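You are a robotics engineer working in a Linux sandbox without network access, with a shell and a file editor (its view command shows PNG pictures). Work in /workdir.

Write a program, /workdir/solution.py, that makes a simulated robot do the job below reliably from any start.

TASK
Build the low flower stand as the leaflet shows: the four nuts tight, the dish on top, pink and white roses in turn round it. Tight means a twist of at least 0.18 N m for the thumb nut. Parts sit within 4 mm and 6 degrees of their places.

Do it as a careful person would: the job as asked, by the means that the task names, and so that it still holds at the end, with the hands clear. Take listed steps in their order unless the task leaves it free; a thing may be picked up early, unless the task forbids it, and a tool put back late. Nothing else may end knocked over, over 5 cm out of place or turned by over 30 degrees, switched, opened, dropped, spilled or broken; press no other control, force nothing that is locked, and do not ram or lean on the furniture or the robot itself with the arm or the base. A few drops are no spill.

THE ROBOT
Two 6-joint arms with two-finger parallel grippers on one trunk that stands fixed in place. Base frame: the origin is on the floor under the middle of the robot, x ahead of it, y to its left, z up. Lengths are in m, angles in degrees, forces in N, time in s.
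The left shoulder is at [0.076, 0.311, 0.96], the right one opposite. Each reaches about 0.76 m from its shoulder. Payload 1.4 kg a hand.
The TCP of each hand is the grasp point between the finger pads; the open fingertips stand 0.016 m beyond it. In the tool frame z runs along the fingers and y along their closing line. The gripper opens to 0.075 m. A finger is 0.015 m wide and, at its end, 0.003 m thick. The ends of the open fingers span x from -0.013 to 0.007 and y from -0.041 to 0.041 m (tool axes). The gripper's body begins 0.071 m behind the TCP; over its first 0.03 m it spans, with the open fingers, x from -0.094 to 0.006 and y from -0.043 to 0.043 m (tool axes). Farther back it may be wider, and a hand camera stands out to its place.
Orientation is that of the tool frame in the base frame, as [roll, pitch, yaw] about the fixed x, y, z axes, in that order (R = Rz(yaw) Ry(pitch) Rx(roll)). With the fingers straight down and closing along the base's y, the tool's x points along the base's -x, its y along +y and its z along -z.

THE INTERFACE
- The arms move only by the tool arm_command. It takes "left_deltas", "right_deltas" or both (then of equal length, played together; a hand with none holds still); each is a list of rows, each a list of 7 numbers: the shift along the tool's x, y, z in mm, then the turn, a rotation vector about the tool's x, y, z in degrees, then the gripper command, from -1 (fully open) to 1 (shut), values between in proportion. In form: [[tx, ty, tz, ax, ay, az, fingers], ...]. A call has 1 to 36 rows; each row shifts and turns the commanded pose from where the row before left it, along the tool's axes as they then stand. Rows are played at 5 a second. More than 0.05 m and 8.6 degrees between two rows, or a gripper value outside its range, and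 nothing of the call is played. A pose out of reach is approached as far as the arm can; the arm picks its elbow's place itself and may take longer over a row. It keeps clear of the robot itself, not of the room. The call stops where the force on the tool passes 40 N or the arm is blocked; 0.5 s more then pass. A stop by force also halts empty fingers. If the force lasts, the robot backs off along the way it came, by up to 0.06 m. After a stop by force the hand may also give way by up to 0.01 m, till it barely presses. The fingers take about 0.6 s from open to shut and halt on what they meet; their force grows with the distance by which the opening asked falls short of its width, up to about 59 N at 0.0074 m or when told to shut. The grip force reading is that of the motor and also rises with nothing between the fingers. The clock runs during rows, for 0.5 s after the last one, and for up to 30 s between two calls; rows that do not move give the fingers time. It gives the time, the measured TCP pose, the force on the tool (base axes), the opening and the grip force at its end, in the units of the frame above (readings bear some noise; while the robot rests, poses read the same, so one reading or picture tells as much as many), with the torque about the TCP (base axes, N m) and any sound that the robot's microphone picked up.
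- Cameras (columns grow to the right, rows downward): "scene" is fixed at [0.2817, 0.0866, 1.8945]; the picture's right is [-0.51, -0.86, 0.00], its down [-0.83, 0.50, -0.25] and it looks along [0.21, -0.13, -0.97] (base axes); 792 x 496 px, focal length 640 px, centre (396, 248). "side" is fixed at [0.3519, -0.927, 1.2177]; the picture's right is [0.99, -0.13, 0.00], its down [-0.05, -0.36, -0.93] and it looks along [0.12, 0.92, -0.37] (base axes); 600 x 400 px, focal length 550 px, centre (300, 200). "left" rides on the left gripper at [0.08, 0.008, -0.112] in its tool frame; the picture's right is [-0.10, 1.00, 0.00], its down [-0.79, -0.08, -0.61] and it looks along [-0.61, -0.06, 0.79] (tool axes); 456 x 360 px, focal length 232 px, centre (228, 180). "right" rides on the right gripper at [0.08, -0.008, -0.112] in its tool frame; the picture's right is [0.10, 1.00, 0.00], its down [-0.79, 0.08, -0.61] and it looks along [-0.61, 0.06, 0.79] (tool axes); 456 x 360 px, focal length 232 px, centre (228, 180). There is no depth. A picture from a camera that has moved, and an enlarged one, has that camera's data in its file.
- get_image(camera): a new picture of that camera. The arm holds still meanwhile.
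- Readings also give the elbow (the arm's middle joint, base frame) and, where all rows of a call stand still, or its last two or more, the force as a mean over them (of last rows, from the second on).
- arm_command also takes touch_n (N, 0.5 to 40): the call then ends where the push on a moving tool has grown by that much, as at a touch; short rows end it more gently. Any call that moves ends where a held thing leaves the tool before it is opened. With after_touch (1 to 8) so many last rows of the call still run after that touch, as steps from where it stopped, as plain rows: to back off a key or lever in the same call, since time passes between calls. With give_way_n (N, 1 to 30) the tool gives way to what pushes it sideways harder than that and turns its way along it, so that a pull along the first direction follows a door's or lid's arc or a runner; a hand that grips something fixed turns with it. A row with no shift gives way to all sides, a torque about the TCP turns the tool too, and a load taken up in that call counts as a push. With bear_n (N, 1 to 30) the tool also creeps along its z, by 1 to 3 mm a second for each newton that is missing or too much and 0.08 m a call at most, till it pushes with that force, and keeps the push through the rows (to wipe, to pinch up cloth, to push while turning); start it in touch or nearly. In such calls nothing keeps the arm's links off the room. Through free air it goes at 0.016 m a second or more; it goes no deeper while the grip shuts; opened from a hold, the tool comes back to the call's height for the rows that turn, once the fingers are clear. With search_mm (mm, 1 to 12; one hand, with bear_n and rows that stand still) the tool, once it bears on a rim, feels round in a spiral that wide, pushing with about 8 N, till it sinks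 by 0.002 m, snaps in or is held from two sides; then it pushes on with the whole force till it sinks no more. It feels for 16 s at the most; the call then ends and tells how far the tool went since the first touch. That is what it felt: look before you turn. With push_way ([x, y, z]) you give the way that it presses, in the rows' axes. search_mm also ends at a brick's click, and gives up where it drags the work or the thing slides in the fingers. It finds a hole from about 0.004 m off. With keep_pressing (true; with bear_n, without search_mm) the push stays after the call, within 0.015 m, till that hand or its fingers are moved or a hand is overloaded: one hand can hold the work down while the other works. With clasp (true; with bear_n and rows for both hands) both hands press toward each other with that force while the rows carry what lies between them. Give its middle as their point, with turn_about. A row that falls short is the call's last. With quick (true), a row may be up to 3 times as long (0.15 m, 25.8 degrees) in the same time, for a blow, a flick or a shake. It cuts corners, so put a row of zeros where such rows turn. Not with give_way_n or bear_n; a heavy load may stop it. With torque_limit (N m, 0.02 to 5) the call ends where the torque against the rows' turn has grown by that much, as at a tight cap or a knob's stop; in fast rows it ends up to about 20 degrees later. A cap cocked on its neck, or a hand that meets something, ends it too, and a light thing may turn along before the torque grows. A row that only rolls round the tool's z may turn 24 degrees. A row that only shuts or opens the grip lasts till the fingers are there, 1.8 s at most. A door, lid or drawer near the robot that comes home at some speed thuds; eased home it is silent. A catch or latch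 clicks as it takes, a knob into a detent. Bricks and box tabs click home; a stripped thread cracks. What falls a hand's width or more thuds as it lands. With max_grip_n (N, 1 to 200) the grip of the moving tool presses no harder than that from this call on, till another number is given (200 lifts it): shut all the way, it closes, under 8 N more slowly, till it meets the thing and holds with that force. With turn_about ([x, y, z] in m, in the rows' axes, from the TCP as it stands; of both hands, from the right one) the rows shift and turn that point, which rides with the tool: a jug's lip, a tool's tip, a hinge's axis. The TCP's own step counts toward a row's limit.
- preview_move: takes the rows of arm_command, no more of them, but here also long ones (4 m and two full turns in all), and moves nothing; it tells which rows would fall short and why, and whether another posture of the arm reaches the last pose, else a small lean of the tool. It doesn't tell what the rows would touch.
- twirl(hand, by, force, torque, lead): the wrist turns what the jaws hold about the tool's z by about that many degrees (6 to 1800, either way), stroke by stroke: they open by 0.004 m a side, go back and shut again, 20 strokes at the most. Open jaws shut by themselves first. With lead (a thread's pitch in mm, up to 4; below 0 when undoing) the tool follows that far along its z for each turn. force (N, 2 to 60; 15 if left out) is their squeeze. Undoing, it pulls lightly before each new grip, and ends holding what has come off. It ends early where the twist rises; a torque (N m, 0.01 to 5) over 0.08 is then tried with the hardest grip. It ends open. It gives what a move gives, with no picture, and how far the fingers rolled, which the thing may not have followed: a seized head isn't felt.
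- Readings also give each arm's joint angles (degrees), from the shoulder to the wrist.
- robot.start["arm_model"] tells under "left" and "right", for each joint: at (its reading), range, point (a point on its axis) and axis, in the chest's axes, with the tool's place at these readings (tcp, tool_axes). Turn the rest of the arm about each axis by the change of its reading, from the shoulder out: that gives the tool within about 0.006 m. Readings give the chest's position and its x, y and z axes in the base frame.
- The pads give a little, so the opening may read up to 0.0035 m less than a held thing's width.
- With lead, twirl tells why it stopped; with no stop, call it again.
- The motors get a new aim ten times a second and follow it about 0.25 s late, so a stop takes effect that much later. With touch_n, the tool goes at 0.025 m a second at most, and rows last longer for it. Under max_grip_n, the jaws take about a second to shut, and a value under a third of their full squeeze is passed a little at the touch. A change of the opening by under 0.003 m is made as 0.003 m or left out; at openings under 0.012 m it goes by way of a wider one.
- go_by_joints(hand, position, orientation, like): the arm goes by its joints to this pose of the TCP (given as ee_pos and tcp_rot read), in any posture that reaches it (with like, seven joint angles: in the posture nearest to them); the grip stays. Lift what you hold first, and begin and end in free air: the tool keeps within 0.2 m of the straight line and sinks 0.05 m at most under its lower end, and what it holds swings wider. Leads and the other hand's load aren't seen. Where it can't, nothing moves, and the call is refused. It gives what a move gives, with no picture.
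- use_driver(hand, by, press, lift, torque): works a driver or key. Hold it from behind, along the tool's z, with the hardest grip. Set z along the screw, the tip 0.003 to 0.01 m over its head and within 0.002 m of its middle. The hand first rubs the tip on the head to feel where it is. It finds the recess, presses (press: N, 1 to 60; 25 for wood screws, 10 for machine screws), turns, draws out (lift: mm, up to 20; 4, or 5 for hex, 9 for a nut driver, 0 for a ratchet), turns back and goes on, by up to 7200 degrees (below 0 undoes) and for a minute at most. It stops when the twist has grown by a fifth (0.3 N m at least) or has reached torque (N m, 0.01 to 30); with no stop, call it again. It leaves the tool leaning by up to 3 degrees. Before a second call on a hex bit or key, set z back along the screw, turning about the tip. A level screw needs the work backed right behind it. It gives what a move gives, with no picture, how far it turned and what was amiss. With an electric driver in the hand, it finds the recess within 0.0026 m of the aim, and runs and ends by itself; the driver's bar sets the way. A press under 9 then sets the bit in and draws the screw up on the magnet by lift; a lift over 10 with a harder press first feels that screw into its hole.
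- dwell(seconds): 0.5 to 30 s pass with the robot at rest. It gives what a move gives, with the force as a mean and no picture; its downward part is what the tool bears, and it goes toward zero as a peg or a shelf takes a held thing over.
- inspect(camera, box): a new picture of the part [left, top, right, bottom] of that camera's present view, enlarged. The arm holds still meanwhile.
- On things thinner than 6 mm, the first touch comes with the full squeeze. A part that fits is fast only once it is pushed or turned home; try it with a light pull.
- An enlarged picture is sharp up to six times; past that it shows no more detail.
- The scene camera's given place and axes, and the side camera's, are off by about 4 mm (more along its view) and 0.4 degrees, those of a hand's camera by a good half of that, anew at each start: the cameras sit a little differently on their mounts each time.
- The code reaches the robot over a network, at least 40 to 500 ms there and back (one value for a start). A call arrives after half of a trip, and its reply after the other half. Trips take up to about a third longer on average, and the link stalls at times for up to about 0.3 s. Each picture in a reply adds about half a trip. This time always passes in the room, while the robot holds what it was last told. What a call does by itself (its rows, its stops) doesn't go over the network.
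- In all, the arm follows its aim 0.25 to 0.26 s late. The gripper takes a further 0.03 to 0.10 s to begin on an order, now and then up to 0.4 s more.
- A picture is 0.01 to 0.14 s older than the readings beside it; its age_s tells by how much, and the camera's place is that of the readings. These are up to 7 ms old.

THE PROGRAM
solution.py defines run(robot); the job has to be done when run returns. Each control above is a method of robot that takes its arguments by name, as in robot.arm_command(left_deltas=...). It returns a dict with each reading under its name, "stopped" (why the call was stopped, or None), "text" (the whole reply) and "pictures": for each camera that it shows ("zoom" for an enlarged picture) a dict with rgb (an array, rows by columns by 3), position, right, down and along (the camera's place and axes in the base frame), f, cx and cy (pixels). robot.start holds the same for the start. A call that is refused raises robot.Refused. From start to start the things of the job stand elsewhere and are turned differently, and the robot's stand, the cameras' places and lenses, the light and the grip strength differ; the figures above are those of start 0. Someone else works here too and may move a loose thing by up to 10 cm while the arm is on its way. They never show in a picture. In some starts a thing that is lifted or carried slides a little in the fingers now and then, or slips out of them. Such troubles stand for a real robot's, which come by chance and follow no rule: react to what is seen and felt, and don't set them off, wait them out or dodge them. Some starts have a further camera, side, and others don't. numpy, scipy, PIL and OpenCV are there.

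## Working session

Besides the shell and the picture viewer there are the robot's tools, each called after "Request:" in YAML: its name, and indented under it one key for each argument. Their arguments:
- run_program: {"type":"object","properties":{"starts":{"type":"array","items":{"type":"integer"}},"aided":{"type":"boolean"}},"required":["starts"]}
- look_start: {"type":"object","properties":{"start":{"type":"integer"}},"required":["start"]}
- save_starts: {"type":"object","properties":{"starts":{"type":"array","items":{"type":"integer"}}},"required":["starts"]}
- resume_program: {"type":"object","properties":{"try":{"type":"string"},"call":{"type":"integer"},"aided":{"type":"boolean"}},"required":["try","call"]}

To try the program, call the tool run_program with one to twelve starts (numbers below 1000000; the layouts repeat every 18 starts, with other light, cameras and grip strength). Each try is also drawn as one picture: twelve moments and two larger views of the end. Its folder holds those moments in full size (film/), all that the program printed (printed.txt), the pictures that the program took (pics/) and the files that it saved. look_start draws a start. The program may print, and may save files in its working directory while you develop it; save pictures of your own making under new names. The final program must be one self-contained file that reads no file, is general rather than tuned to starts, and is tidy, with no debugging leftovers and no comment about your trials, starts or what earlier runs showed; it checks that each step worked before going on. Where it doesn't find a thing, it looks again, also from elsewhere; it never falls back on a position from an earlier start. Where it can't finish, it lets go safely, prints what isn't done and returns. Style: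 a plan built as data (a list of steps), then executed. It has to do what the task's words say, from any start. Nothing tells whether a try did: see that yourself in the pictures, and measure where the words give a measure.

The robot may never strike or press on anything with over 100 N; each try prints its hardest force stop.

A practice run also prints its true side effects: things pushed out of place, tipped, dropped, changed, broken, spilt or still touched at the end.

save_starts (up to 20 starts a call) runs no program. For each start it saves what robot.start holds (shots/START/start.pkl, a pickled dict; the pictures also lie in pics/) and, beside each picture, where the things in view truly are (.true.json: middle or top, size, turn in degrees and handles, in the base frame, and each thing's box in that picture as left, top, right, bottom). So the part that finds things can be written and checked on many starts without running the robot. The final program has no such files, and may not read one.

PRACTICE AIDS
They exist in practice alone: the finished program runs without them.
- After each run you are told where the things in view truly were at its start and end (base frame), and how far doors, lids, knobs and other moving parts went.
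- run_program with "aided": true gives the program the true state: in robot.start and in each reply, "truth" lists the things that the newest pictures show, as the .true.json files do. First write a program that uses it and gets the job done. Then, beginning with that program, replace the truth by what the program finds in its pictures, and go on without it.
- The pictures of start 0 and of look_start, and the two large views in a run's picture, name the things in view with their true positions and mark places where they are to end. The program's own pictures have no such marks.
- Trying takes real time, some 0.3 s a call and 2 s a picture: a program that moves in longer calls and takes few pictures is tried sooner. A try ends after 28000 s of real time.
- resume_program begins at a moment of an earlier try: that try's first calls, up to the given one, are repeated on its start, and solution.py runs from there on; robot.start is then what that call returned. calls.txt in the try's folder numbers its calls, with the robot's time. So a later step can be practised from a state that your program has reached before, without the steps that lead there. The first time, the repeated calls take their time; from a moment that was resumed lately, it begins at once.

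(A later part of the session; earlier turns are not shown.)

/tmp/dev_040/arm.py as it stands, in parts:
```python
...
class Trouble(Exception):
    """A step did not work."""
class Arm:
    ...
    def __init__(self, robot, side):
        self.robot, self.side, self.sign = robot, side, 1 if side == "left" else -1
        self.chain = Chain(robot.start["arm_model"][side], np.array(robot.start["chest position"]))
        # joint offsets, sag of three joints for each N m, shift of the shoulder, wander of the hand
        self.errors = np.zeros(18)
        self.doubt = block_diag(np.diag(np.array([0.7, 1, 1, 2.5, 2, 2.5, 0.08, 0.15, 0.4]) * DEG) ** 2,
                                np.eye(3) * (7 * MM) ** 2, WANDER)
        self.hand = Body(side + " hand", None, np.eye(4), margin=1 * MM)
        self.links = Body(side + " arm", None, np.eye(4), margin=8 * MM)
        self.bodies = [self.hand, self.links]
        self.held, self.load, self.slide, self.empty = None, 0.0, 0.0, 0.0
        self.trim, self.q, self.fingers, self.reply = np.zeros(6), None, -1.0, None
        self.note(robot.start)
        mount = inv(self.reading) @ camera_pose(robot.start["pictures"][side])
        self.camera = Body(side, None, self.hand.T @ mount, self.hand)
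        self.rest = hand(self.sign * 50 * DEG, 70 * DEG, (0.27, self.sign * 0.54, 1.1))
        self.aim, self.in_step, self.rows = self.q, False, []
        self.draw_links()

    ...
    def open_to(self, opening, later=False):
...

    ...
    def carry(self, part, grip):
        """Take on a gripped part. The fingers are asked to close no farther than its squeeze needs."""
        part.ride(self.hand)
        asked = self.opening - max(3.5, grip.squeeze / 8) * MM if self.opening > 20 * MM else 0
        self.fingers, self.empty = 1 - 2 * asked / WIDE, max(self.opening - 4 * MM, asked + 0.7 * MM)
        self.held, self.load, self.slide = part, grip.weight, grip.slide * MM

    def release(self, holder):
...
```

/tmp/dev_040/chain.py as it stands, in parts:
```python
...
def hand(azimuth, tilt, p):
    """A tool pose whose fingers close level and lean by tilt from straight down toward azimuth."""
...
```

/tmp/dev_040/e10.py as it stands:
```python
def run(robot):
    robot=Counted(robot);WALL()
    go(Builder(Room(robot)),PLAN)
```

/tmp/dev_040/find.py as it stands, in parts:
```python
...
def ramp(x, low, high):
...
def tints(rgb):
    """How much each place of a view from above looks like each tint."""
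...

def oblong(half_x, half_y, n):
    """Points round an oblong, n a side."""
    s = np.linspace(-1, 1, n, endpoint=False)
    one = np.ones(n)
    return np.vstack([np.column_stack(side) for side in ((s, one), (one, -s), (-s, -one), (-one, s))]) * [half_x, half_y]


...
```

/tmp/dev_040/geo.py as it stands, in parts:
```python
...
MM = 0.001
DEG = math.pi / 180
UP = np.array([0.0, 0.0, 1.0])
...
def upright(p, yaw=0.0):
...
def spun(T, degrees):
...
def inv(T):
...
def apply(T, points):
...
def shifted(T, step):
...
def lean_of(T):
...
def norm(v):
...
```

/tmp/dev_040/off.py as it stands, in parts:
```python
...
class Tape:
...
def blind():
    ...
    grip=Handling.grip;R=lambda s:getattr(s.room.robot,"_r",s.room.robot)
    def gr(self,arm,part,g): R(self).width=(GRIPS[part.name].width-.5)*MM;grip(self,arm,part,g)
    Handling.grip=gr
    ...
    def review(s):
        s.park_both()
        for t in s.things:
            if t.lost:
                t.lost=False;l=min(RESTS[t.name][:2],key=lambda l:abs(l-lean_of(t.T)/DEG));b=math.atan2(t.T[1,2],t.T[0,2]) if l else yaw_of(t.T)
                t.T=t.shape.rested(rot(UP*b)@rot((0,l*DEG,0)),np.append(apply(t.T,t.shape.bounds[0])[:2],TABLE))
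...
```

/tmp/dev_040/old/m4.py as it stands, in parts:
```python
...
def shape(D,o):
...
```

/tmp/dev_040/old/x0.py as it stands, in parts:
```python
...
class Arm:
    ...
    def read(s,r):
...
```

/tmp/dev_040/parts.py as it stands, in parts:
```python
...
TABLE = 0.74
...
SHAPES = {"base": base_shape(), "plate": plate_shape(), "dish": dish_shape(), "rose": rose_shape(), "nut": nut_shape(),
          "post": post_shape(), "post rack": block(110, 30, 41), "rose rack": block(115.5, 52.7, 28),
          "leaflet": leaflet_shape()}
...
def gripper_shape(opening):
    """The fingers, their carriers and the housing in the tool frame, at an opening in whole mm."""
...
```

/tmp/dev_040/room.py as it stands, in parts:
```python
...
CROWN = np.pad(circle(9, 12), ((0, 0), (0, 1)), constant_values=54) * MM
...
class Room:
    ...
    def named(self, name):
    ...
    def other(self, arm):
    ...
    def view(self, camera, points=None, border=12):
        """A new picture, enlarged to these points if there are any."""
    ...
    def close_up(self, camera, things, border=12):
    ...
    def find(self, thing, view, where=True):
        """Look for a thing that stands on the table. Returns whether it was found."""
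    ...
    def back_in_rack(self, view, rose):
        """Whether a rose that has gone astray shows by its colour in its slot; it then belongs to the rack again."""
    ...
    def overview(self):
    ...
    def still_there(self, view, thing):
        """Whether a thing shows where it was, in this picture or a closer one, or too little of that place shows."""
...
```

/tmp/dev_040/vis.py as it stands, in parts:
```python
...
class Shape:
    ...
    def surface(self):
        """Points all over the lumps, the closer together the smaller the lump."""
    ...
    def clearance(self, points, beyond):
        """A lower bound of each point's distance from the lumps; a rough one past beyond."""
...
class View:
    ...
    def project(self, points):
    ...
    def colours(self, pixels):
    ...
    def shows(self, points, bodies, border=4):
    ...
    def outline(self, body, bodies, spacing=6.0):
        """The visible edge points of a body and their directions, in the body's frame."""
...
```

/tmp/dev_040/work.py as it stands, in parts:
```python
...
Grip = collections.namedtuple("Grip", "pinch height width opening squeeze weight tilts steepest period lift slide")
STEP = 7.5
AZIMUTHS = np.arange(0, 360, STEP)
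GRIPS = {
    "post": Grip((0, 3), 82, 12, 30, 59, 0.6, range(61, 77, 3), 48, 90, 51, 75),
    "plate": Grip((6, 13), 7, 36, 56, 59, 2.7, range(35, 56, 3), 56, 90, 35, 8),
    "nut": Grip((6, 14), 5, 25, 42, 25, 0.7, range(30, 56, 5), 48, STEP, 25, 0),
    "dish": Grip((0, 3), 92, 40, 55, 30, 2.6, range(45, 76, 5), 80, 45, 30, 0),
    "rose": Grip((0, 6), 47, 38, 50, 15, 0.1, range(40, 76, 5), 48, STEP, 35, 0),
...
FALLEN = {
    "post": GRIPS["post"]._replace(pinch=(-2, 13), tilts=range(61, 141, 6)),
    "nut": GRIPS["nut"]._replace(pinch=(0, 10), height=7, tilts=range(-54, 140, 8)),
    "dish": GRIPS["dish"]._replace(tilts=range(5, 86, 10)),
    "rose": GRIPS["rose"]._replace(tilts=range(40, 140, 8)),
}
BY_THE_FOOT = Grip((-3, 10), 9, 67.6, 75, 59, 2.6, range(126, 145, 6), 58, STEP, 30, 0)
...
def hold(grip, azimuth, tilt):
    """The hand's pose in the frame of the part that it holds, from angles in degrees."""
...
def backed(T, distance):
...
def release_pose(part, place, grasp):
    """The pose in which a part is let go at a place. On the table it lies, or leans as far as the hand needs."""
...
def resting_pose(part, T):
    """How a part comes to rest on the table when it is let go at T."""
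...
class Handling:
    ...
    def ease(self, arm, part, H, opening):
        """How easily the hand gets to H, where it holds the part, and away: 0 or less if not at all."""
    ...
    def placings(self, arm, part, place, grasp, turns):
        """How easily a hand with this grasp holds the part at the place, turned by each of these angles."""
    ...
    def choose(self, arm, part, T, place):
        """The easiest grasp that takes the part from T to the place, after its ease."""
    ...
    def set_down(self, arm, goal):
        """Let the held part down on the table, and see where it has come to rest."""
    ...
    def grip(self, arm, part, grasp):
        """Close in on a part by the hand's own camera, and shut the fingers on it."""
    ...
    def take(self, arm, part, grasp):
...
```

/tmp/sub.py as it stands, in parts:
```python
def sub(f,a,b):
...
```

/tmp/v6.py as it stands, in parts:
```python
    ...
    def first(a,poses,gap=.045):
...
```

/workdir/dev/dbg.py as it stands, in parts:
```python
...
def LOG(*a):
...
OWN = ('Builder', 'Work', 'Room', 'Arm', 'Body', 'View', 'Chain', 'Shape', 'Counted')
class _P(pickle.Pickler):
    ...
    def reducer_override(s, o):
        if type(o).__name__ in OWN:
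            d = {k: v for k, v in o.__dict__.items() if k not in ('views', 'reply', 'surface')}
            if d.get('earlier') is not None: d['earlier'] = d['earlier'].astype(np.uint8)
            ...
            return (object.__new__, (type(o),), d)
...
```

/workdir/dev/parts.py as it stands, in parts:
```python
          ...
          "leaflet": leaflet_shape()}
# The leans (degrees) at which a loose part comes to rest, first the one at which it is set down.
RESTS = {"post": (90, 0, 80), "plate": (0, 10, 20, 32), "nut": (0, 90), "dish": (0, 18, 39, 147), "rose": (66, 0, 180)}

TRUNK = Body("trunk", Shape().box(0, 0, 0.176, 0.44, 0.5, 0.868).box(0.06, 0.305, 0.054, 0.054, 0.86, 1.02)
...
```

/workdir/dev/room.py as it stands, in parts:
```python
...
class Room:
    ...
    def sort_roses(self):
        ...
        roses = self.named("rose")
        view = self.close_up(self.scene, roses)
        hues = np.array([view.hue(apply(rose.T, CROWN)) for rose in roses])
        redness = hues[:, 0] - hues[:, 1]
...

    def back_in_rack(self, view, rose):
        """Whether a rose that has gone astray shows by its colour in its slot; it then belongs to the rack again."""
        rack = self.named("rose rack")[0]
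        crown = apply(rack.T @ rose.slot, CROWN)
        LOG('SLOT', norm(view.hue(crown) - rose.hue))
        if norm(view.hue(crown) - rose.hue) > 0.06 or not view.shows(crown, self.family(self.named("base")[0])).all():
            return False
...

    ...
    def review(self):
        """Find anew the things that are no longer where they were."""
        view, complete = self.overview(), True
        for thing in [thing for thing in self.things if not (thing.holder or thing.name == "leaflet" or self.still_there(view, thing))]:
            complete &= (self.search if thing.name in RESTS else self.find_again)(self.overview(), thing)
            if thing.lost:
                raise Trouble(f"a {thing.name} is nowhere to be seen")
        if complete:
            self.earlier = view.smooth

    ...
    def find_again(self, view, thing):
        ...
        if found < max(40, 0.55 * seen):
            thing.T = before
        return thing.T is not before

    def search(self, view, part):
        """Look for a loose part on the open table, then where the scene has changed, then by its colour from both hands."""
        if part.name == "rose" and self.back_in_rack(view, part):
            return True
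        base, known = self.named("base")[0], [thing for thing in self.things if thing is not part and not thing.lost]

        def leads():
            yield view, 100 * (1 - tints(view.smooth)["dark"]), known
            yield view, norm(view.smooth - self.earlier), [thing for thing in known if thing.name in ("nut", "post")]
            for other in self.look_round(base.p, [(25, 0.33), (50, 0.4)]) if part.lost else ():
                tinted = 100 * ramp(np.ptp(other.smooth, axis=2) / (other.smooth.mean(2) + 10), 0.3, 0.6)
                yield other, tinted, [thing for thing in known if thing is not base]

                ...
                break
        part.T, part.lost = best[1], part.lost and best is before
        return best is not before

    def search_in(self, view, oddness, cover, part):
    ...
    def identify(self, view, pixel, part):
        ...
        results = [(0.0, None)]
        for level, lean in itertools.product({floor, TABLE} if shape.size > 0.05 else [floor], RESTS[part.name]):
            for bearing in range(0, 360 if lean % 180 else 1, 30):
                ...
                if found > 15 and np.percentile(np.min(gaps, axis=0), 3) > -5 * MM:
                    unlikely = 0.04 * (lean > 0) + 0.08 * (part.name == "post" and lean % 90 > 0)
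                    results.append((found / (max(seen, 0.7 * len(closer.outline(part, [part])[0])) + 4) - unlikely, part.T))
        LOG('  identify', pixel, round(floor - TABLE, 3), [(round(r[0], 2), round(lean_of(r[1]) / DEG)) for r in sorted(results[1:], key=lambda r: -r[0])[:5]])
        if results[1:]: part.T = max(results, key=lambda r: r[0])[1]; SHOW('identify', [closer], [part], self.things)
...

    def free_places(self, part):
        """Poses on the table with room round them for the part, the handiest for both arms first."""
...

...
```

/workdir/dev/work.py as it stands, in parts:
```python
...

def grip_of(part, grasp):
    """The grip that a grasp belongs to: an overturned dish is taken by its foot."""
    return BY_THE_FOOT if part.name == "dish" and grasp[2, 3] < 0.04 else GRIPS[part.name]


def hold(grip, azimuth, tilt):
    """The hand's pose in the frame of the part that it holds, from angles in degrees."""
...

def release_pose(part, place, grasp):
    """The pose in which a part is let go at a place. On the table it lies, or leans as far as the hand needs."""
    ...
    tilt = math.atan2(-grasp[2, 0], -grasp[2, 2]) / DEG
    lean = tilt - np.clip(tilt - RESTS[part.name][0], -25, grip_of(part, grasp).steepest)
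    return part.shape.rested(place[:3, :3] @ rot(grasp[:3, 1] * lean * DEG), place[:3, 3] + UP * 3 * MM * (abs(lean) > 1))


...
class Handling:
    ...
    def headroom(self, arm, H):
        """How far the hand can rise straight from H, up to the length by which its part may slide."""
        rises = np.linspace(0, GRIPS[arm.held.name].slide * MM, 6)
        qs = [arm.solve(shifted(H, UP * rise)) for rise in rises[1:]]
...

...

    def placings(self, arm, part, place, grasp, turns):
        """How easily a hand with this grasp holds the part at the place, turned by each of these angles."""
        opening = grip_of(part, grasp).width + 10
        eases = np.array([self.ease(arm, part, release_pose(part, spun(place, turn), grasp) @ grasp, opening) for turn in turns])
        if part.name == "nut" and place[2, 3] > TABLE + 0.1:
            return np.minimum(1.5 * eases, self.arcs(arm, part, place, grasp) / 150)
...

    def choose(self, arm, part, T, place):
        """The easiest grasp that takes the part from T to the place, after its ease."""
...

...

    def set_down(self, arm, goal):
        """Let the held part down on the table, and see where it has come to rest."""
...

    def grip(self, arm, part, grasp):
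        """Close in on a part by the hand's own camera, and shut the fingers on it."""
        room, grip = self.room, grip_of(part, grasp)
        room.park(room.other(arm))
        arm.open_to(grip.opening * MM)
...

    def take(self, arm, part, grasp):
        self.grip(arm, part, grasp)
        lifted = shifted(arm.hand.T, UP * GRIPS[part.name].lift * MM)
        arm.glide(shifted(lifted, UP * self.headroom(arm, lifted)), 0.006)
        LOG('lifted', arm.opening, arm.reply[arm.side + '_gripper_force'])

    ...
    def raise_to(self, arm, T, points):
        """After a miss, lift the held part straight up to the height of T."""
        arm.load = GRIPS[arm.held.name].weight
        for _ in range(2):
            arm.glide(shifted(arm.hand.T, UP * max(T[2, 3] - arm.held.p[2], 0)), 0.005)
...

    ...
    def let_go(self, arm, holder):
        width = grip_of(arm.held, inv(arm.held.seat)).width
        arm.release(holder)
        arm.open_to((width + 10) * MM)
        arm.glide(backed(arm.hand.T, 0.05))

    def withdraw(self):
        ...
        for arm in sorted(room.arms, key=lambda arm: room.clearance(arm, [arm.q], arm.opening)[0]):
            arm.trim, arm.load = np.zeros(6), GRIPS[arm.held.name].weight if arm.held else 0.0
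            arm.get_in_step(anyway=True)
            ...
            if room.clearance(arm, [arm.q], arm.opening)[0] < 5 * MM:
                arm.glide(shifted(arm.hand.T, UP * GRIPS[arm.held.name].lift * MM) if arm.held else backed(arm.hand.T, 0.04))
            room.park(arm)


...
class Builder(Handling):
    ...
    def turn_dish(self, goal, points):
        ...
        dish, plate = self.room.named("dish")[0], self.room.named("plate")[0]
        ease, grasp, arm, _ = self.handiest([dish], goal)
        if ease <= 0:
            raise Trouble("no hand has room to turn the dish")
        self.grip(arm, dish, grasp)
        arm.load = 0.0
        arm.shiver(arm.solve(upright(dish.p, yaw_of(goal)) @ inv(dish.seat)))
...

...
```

```bash
cd /workdir && export OMP_NUM_THREADS=1; cat > /tmp/g1.py <<'E'
exec(open('/workdir/dev/off.py').read())
def scan(name,grip):
    sh=SHAPES[name];out=[]
    for tilt in range(-180,181,10):
        G=hold(grip,0,tilt);gs=gripper_shape(int(grip.opening))
        a=min(sh.clearance(apply(backed(G,d),gs.surface),.02).min() for d in (0,.01,.02,.035))
        c=gripper_shape(int(round(grip.width+1)))
        b=sh.clearance(apply(G,c.surface),.02).min()
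        out.append('%d:%.0f/%.0f'%(tilt,a/MM,b/MM))
    print(name,grip.height,grip.pinch,grip.opening,' '.join(out))
scan('rose',GRIPS['rose']._replace(opening=47))
scan('rose',GRIPS['rose']._replace(pinch=(0,11),height=22,width=6.6,opening=24))
scan('nut',FALLEN['nut']._replace(opening=35))
scan('dish',BY_THE_FOOT)
scan('dish',GRIPS['dish'])
scan('plate',GRIPS['plate'])
scan('plate',GRIPS['plate']._replace(pinch=(0,11),height=13,opening=50))
scan('post',FALLEN['post']._replace(opening=24))
E
python /tmp/g1.py
```

```text
rose 47 (0, 6) 47 -180:5/2 -170:5/2 -160:5/1 -150:5/1 -140:5/1 -130:5/1 -120:5/1 -110:5/1 -100:5/1 -90:4/1 -80:4/1 -70:4/1 -60:4/1 -50:4/1 -40:5/1 -30:5/1 -20:5/1 -10:5/1 0:5/1 10:5/2 20:5/2 30:5/2 40:5/2 50:5/1 60:5/2 70:5/1 80:5/2 90:5/2 100:5/2 110:5/2 120:5/2 130:5/2 140:5/1 150:5/1 160:5/2 170:5/2 180:5/2
rose 22 (0, 11) 24 -180:9/1 -170:9/2 -160:9/1 -150:8/1 -140:8/1 -130:7/1 -120:7/2 -110:7/2 -100:8/1 -90:8/1 -80:6/1 -70:4/1 -60:2/1 -50:0/-0 -40:-2/-2 -30:-3/-4 -20:-5/-5 -10:-5/-5 0:-5/-4 10:-5/-6 20:-5/-7 30:-5/-7 40:-5/-7 50:-4/-6 60:-4/-6 70:-3/-5 80:-1/-2 90:2/-0 100:4/1 110:5/1 120:6/1 130:8/1 140:8/1 150:8/1 160:9/1 170:9/1 180:9/1
nut 7 (0, 10) 35 -180:5/1 -170:5/1 -160:5/1 -150:5/1 -140:5/1 -130:5/1 -120:5/1 -110:5/1 -100:5/1 -90:5/1 -80:5/1 -70:5/1 -60:5/1 -50:5/1 -40:5/1 -30:5/1 -20:5/1 -10:5/1 0:5/1 10:5/1 20:5/1 30:5/1 40:5/1 50:5/1 60:5/1 70:5/1 80:5/1 90:5/1 100:5/1 110:5/1 120:5/1 130:5/1 140:5/1 150:5/1 160:5/1 170:5/1 180:5/1
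dish 9 (-3, 10) 75 -180:4/1 -170:4/1 -160:4/1 -150:4/1 -140:3/1 -130:3/1 -120:3/1 -110:3/1 -100:3/1 -90:3/1 -80:-5/-5 -70:-14/-14 -60:-17/-17 -50:-17/-16 -40:-17/-18 -30:-17/-17 -20:-18/-18 -10:-18/-18 0:-17/-17 10:-18/-18 20:-18/-18 30:-18/-18 40:-18/-18 50:-18/-18 60:-17/-17 70:-18/-18 80:-17/-17 90:-12/-13 100:-16/-16 110:-8/-8 120:1/1 130:4/1 140:4/1 150:4/1 160:4/1 170:4/1 180:4/1
dish 92 (0, 3) 55 -180:-18/-16 -170:-18/-18 -160:-18/-18 -150:-18/-18 -140:-18/-18 -130:-18/-17 -120:-18/-17 -110:-17/-18 -100:-17/-16 -90:-15/-16 -80:-14/-13 -70:-6/-4 -60:1/-0 -50:7/1 -40:7/1 -30:7/1 -20:7/1 -10:8/1 0:8/1 10:8/1 20:8/1 30:8/1 40:7/1 50:7/2 60:7/2 70:7/2 80:7/2 90:7/2 100:8/2 110:-1/1 120:-10/-10 130:-15/-15 140:-17/-16 150:-18/-18 160:-18/-18 170:-18/-18 180:-18/-16
plate 7 (6, 13) 56 -180:-1/-1 -170:-1/-1 -160:-1/-1 -150:-1/-0 -140:-1/-1 -130:-1/-1 -120:-1/-1 -110:-1/-1 -100:-1/-1 -90:-1/-1 -80:-1/-1 -70:-1/-1 -60:-1/-1 -50:-1/-1 -40:-1/-1 -30:-1/-1 -20:-1/-1 -10:-0/-0 0:2/1 10:2/1 20:2/1 30:2/1 40:2/1 50:3/1 60:3/1 70:3/1 80:3/1 90:3/1 100:-1/-1 110:-1/-1 120:-1/-1 130:-1/-1 140:-1/-1 150:-1/-1 160:-1/-1 170:-1/-0 180:-1/-1
plate 13 (0, 11) 50 -180:-1/-1 -170:-1/-1 -160:-1/-1 -150:-1/-1 -140:-1/-1 -130:-1/-1 -120:-1/-1 -110:-1/-1 -100:-1/-1 -90:-1/-1 -80:-1/-1 -70:-1/-1 -60:-1/-1 -50:-1/-1 -40:3/1 -30:4/1 -20:4/1 -10:5/1 0:6/1 10:5/1 20:4/1 30:3/1 40:3/1 50:3/1 60:3/1 70:3/1 80:3/1 90:3/1 100:-1/-1 110:-1/-1 120:-1/-1 130:-1/-1 140:-1/-1 150:-1/-1 160:-1/-1 170:-1/-1 180:-1/-1
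post 82 (-2, 13) 24 -180:-3/-3 -170:-3/-3 -160:-3/-3 -150:1/0 -140:3/0 -130:6/0 -120:6/0 -110:6/0 -100:6/0 -90:6/0 -80:6/1 -70:6/1 -60:6/1 -50:6/1 -40:6/0 -30:6/0 -20:6/0 -10:-3/-3 0:-3/-3 10:-3/-3 20:-3/-3 30:-1/-1 40:-2/-2 50:3/0 60:6/0 70:6/0 80:6/0 90:6/0 100:6/1 110:6/1 120:6/1 130:6/0 140:6/0 150:6/0 160:6/0 170:-3/-3 180:-3/-3
```

```bash
cd /workdir && export OMP_NUM_THREADS=1; cp -r dev /tmp/dev_041; ls runs/041_start70/pics | grep png | sort -n | awk -F_ '$1>=505 && $1<=545' | tr '\n' ' '; cat /tmp/sub.py; cat > /tmp/ed1.py <<'E'
exec(open('/tmp/sub.py').read())
W,R,P,F,A='/workdir/dev/work.py','/workdir/dev/room.py','/workdir/dev/parts.py','/workdir/dev/find.py','/workdir/dev/arm.py'
sub(P,'''# The leans (degrees) at which a loose part comes to rest, first the one at which it is set down.
RESTS = {"post": (90, 0, 80), "plate": (0, 10, 20, 32), "nut": (0, 90), "dish": (0, 18, 39, 147), "rose": (66, 0, 180)}
''','''# The leans (degrees) at which a loose part comes to rest, first the one at which it is set down; and leans against other things.
RESTS = {"post": (90, 0), "plate": (0,), "nut": (0, 90), "dish": (0, 18, 39, 147), "rose": (66, 0, 180)}
PROPPED = {"post": (80,), "plate": (10, 20, 32), "nut": (), "dish": (), "rose": (95, 120, 150)}
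''')
sub(F,'''def oblong(''','''def dyed(name, rgb):
    """How much these colours look like a rose's stem or, for the other parts, like anything but grey."""
    r, g, b = np.moveaxis(rgb, -1, 0) / (rgb.mean(-1) + 10)
    return ramp(g - np.maximum(r, b), 0.08, 0.22) if name == "rose" else ramp(np.ptp([r, g, b], axis=0), 0.3, 0.6)


def oblong(''')
sub(R,'''        view = self.close_up(self.scene, roses)
        hues''','''        view = self.close_up(self.scene, self.named("rose rack"), 20)
        hues''')
sub(R,'''    def back_in_rack(self, view, rose):''','''    def back_in_rack(self, rose):''')
sub(R,'''        crown = apply(rack.T @ rose.slot, CROWN)
''','''        view, crown = self.close_up(self.scene, [rack], 20), apply(rack.T @ rose.slot, CROWN)
''')
sub(R,"rose.hue) > 0.06 or","rose.hue) > 0.045 or")
sub(R,'''        view, complete = self.overview(), True
        for thing in [thing for thing in self.things if not (thing.holder or thing.name == "leaflet" or self.still_there(view, thing))]:
            complete &= (self.search if thing.name in RESTS else self.find_again)(self.overview(), thing)
            if thing.lost:
                raise Trouble(f"a {thing.name} is nowhere to be seen")
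        if complete:
''','''        view = self.overview()
        missing = [thing for thing in self.things if not (thing.holder or thing.name == "leaflet" or self.still_there(view, thing))]
        for thing in missing:
            (self.search if thing.name in RESTS else self.find_again)(self.overview(), thing)
            if thing.lost:
                raise Trouble(f"a {thing.name} is nowhere to be seen")
        if not missing:
''')
sub(R,'''            thing.T = before
        return thing.T is not before
''','''            thing.T = before
''')
sub(R,'''        """Look for a loose part on the open table, then where the scene has changed, then by its colour from both hands."""
        if part.name == "rose" and self.back_in_rack(view, part):
            return True
''','''        """Look for a loose part where the scene has changed, then on the open table, then by its colour from both hands."""
        if part.name == "rose" and self.back_in_rack(part):
            return
''')
sub(R,'''            yield view, 100 * (1 - tints(view.smooth)["dark"]), known
            yield view, norm(view.smooth - self.earlier), [thing for thing in known if thing.name in ("nut", "post")]
''','''            yield view, norm(view.smooth - self.earlier), [thing for thing in known if thing.name in ("nut", "post")]
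            yield view, 100 * (1 - tints(view.smooth)["dark"]), known
''')
sub(R,'''                tinted = 100 * ramp(np.ptp(other.smooth, axis=2) / (other.smooth.mean(2) + 10), 0.3, 0.6)
                yield other, tinted, [thing''','''                yield other, 100 * dyed(part.name, other.smooth), [thing''')
sub(R,'''part.lost and best is before
        return best is not before
''','''part.lost and best is before
''')
sub(R,"[floor], RESTS[part.name]):","[floor], RESTS[part.name] + PROPPED[part.name]):")
sub(R,'''                    unlikely = 0.04 * (lean > 0) + 0.08 * (part.name == "post" and lean % 90 > 0)
                    results.append((found / (max(seen, 0.7 * len(closer.outline(part, [part])[0])) + 4) - unlikely, part.T))
''','''                    share = found / (max(seen, 0.7 * len(closer.outline(part, [part])[0])) + 4) * self.credit(view, closer, part, others)
                    results.append((share - 0.04 * (lean > 0) - 0.06 * (lean in PROPPED[part.name]), part.T))
''')
sub(R,'''    def free_places(''','''    def credit(self, view, closer, part, others):
        """A small part has few edges, so their match counts by its colour and by how the scene has changed there."""
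        core = apply(part.T, np.outer(np.linspace(0.1, 0.55, 8), UP) * part.shape.surface[:, 2].max())
        core = core[closer.shows(core, others)]
        if part.shape.size > 0.05 or not len(core):
            return 1.0
        credit = 0.3 + (1.0 if part.name == "rose" else 0.7) * dyed(part.name, closer.colours(closer.project(core))).mean()
        if view.camera is self.scene:
            x, y = np.clip(view.project(core).round(), 0, view.size - 1).astype(int).T
            credit *= 0.8 + 0.4 * ramp(norm(view.smooth[y, x] - self.earlier[y, x]), 12, 28).mean()
        return credit

    def free_places(''')

sub(A,"self.held, self.load, self.slide, self.empty = None, 0.0, 0.0, 0.0","self.held, self.grip, self.load, self.slide, self.empty = None, None, 0.0, 0.0, 0.0")
sub(A,"self.held, self.load, self.slide = part, grip.weight, grip.slide * MM","self.held, self.grip, self.load, self.slide = part, grip, grip.weight, grip.slide * MM")
sub(W,'''

def grip_of(part, grasp):
    """The grip that a grasp belongs to: an overturned dish is taken by its foot."""
    return BY_THE_FOOT if part.name == "dish" and grasp[2, 3] < 0.04 else GRIPS[part.name]
''','''BY_THE_STEM = Grip((0, 11), 22, 6.6, 24, 15, 0.1, [*range(100, 180, 10), *range(-180, -65, 10)], 48, STEP, 35, 0)
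# These only serve to bring a part that lies awkwardly out onto the open table.
LAST_RESORTS = {
    "post": [FALLEN["post"]._replace(opening=24, tilts=[*range(60, 150, 10), *range(-130, -25, 10)])],
    "plate": [GRIPS["plate"]._replace(pinch=(0, 11), height=13, opening=50, tilts=range(-20, 91, 10))],
    "nut": [FALLEN["nut"]._replace(opening=35, tilts=range(-180, 180, 10))],
    "dish": [BY_THE_FOOT._replace(tilts=range(-170, -95, 10)), GRIPS["dish"]._replace(tilts=range(-50, 1, 10))],
    "rose": [GRIPS["rose"]._replace(opening=47, tilts=range(-180, 180, 10)), BY_THE_STEM],
}
Option = collections.namedtuple("Option", "ease arm part grip grasp")


def grips_for(part, T):
    """The grips for a part at T. An overturned dish is taken by its foot."""
    if part.name == "dish" and lean_of(T) > 90 * DEG:
        return [BY_THE_FOOT]
    return [FALLEN.get(part.name, GRIPS[part.name]) if lean_of(T) > 20 * DEG else GRIPS[part.name]]
''')
sub(W,"def release_pose(part, place, grasp):","def release_pose(part, place, grip, grasp):")
sub(W,'''    lean = tilt - np.clip(tilt - RESTS[part.name][0], -25, grip_of(part, grasp).steepest)
''','''    usual, toppled = RESTS[part.name][0], -max(rest for rest in RESTS[part.name] if rest < 180)
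    lean = tilt - np.clip(tilt - (usual if tilt > (usual + toppled) / 2 - 12 else toppled), -25, grip.steepest)
''')
sub(W,'''    def placings(self, arm, part, place, grasp, turns):''','''    def placings(self, arm, part, place, grip, grasp, turns):''')
sub(W,'''        opening = grip_of(part, grasp).width + 10
        eases = np.array([self.ease(arm, part, release_pose(part, spun(place, turn), grasp) @ grasp, opening) for turn in turns])
''','''        eases = np.array([self.ease(arm, part, release_pose(part, spun(place, turn), grip, grasp) @ grasp, grip.width + 10)
                          for turn in turns])
''')
s=open(W).read();a=s.index("    def choose(");b=s.index("    def set_down(")
s=s[:a]+'''    def choose(self, arm, part, T, place, grips=None):
        """The easiest way for this arm to take the part from T to the place."""
        best = Option(-1.0, arm, part, None, None)
        azimuths = AZIMUTHS[AZIMUTHS % (90 if part.name == "post" else STEP) == 0]
        for grip, tilt in [(grip, tilt) for grip in grips or grips_for(part, T) for tilt in grip.tilts]:
            liking = max(1 - 0.008 * abs(tilt - GRIPS[part.name].tilts[0]), 0.3)
            grasps = [hold(grip, azimuth, tilt) for azimuth in azimuths]
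            taking = np.array([self.ease(arm, part, T @ grasp, grip.opening) for grasp in grasps])
            if taking.max() * liking > max(best.ease, 0):
                placing = self.placings(arm, part, place, grip, grasps[0], azimuths)
                placing = np.array([placing[(azimuths - azimuth) % grip.period == 0].max() for azimuth in azimuths])
                eases = liking * np.minimum(taking, placing) * (0.8 + 0.2 * np.maximum(taking, placing).clip(0, 1))
                if eases.max() > best.ease:
                    best = Option(eases.max(), arm, part, grip, grasps[np.argmax(eases)])
        return best

    def handiest(self, parts, place, grips=None):
        """The best of all ways to bring one of these parts to the place."""
        options = []
        for arm, part in sorted(itertools.product(self.room.arms, parts), key=lambda pair: norm(pair[0].chain.origin - pair[1].p)):
            options.append(self.choose(arm, part, part.T, place, grips))
            if options[-1].ease > 0.5 + self.whim:
                break
        best = max(options, key=lambda option: option.ease)
        LOG('option', best.part.name, best.arm.side, round(best.ease, 2), best.part.p, round(lean_of(best.part.T) / DEG), 'to', place[:3, 3], best.grip and (best.grip.height, best.grip.opening, round(math.atan2(-best.grasp[2, 0], -best.grasp[2, 2]) / DEG)))
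        return best

    def facings(self, arm, place):
        """The poses in which the arm can hold its part at the place, the easiest first."""
        grasp = inv(arm.held.seat)
        turns = np.arange(0, 360, arm.grip.period if place[2, 3] > TABLE + 1 * MM else STEP)
        eases = self.placings(arm, arm.held, place, arm.grip, grasp, turns)
        return [release_pose(arm.held, spun(place, turns[i]), arm.grip, grasp) for i in np.argsort(-eases) if eases[i] > 0]

    def holding(self):
        return next((arm for arm in self.room.arms if arm.held), None)

    def fetch(self, parts, place):
        """Get one of these parts into a hand that can bring it to the place. Returns the arm and the part's goal."""
        parts = list(filter(astray, parts)) or parts
        for _ in range(6):
            if not self.holding():
                option = self.handiest(parts, place)
                if option.ease <= 0:
                    self.relay(parts, place)
                    continue
                self.take(option)
            arm = self.holding()
            goals = self.facings(arm, place)
            if goals:
                return arm, goals[0]
            self.relay([arm.held], place)
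        raise Trouble(f"no arm can bring a {parts[0].name} to its place")

    def relay(self, parts, place=None):
        """Set one of these parts down on the table, where an arm can take it on to the place or stand it up."""
        room, name = self.room, parts[0].name

        def handy(T):
            onward = place if lean_of(T) < (RESTS[name][0] + 60) * DEG else upright((*T[:2, 3], TABLE))
            return place is None or any(self.choose(arm, parts[0], T, onward).ease > 0.1 for arm in room.arms)

        for T in itertools.islice((T for T in room.free_places(parts[0])[:100:2] if RESTS[name][0] or handy(T)), 10):
            if not self.holding():
                option = self.handiest(parts, T)
                if option.grip is None:
                    option = self.handiest(parts, T, LAST_RESORTS[name])
                if option.grip is None:
                    break
                if option.ease <= 0:
                    continue
                self.take(option)
            arm = self.holding()
            goals = self.facings(arm, T)
            for goal in goals[::len(goals) // 10 + 1]:
                if handy(resting_pose(arm.held, goal)):
                    LOG('RELAY', arm.held.name, goal[:3, 3], round(lean_of(goal) / DEG))
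                    return self.set_down(arm, goal)
        raise Trouble(f"no arm can bring a {name} to its place")

'''+s[b:]
open(W,'w').write(s)
sub(W,'''    def grip(self, arm, part, grasp):
        """Close in on a part by the hand's own camera, and shut the fingers on it."""
        room, grip = self.room, grip_of(part, grasp)
''','''    def grip(self, option):
        """Close in on a part by the hand's own camera, and shut the fingers on it."""
        room, (_, arm, part, grip, grasp) = self.room, option
''')
sub(W,'''    def take(self, arm, part, grasp):
        self.grip(arm, part, grasp)
        lifted = shifted(arm.hand.T, UP * GRIPS[part.name].lift * MM)
''','''    def take(self, option):
        arm = option.arm
        self.grip(option)
        lifted = shifted(arm.hand.T, UP * arm.grip.lift * MM)
''')
sub(W,'''        width = grip_of(arm.held, inv(arm.held.seat)).width
        arm.release(holder)
        arm.open_to((width + 10) * MM)
''','''        arm.release(holder)
        arm.open_to((arm.grip.width + 10) * MM)
''')
sub(W,'''        ease, grasp, arm, _ = self.handiest([dish], goal)
        if ease <= 0:
            raise Trouble("no hand has room to turn the dish")
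        self.grip(arm, dish, grasp)
''','''        option = self.handiest([dish], goal)
        if option.ease <= 0:
            raise Trouble("no hand has room to turn the dish")
        self.grip(option)
        arm = option.arm
''')
sub(W,"np.linspace(0, GRIPS[arm.held.name].slide * MM, 6)","np.linspace(0, arm.grip.slide * MM, 6)")
sub(W,"arm.load = GRIPS[arm.held.name].weight\n","arm.load = arm.grip.weight\n")
sub(W,"np.zeros(6), GRIPS[arm.held.name].weight if","np.zeros(6), arm.grip.weight if")
sub(W,"UP * GRIPS[arm.held.name].lift * MM)","UP * arm.grip.lift * MM)")
sub('/workdir/dev/off.py',"def gr(self,arm,part,g): R(self).width=(GRIPS[part.name].width-.5)*MM;grip(self,arm,part,g)","def gr(self,o): R(self).width=(o.grip.width-.5)*MM;grip(self,o)")
sub('/workdir/dev/off.py',"l=min(RESTS[t.name][:2],key=lambda l:abs(l-lean_of(t.T)/DEG))","l=min(RESTS[t.name] if t.name!='rose' else (66,180),key=lambda l:abs(l-lean_of(t.T)/DEG))")
sub('/workdir/dev/dbg.py',"        if type(o).__name__ in OWN:\n","        if type(o).__name__ == 'Grip': return (eval, (repr(o),))\n        if type(o).__name__ in OWN:\n")
E
python /tmp/ed1.py; grep -n "grip_of\|facing(" dev/*.py | grep -v old; ./mk.sh work.py e10.py
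```

```text
505_scene.png 511_scene.png 512_zoom.png 513_zoom.png 514_zoom.png 515_scene.png 516_zoom.png 520_zoom.png 522_zoom.png 530_zoom.png 531_zoom.png 534_zoom.png 535_zoom.png 539_zoom.png 540_zoom.png 543_zoom.png 544_zoom.png def sub(f,a,b):
    f=f if f[0]=='/' else '/workdir/dev/'+f;s=open(f).read();assert s.count(a)==1,(f,a,s.count(a));open(f,'w').write(s.replace(a,b))
dev/e12.py:19:            room.travel(arm,w.facing(arm,up)@inv(part.seat));probe(w,arm,part,'there')
dev/e12.py:24:                room.travel(arm,shifted(w.facing(arm,T),UP*.02)@inv(part.seat));probe(w,arm,part,'back')
```

```bash
cd /workdir; ls; wc -l dev/*.py | tail -40; cat mk.sh; cat final.py
```

```text
dev
final.py
mk.sh
mont.py
pics
runs
shots
solution.py
start0
   215 dev/arm.py
    79 dev/chain.py
    95 dev/dbg.py
    58 dev/dims.py
    13 dev/e1.py
     3 dev/e10.py
    20 dev/e11.py
    37 dev/e12.py
     8 dev/e13.py
    13 dev/e14.py
    22 dev/e15.py
    42 dev/e16.py
    40 dev/e2.py
    31 dev/e3.py
    33 dev/e4.py
     9 dev/e5.py
    44 dev/e6.py
    29 dev/e7.py
    32 dev/e8.py
     6 dev/e9.py
    81 dev/find.py
    91 dev/geo.py
    73 dev/off.py
   103 dev/parts.py
   541 dev/room.py
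   354 dev/vis.py
   704 dev/work.py
   233 dev/work_old.py
  3009 total
#!/bin/bash
cd /workdir/dev; cat geo.py vis.py chain.py parts.py find.py arm.py room.py dbg.py "$@" > ../solution.py
"""Build the final solution.py from dev/, without the logging."""
import ast, re, sys
src = ''.join(open('/workdir/dev/%s.py' % n).read() for n in 'geo vis chain parts find arm room work'.split())
out = []
for line in src.split('\n'):
    if re.search(r'\b(LOG|SHOW)\(', line): continue
    out.append(line)
src = '\n'.join(out)
src = src.replace("        shares = [best[0] - 0.12]\n", "")
a = """            shares.append(share())
            best = max(best, (shares[-1], part.seat), key=lambda match: match[0])
"""
assert a in src
src = src.replace(a, "            best = max(best, (share(), part.seat), key=lambda match: match[0])\n")
src = re.sub(r'\n{4,}', '\n\n\n', src)
src = open('/workdir/dev/head.txt').read() + src
ast.parse(src)
open(sys.argv[1], 'w').write(src)
```

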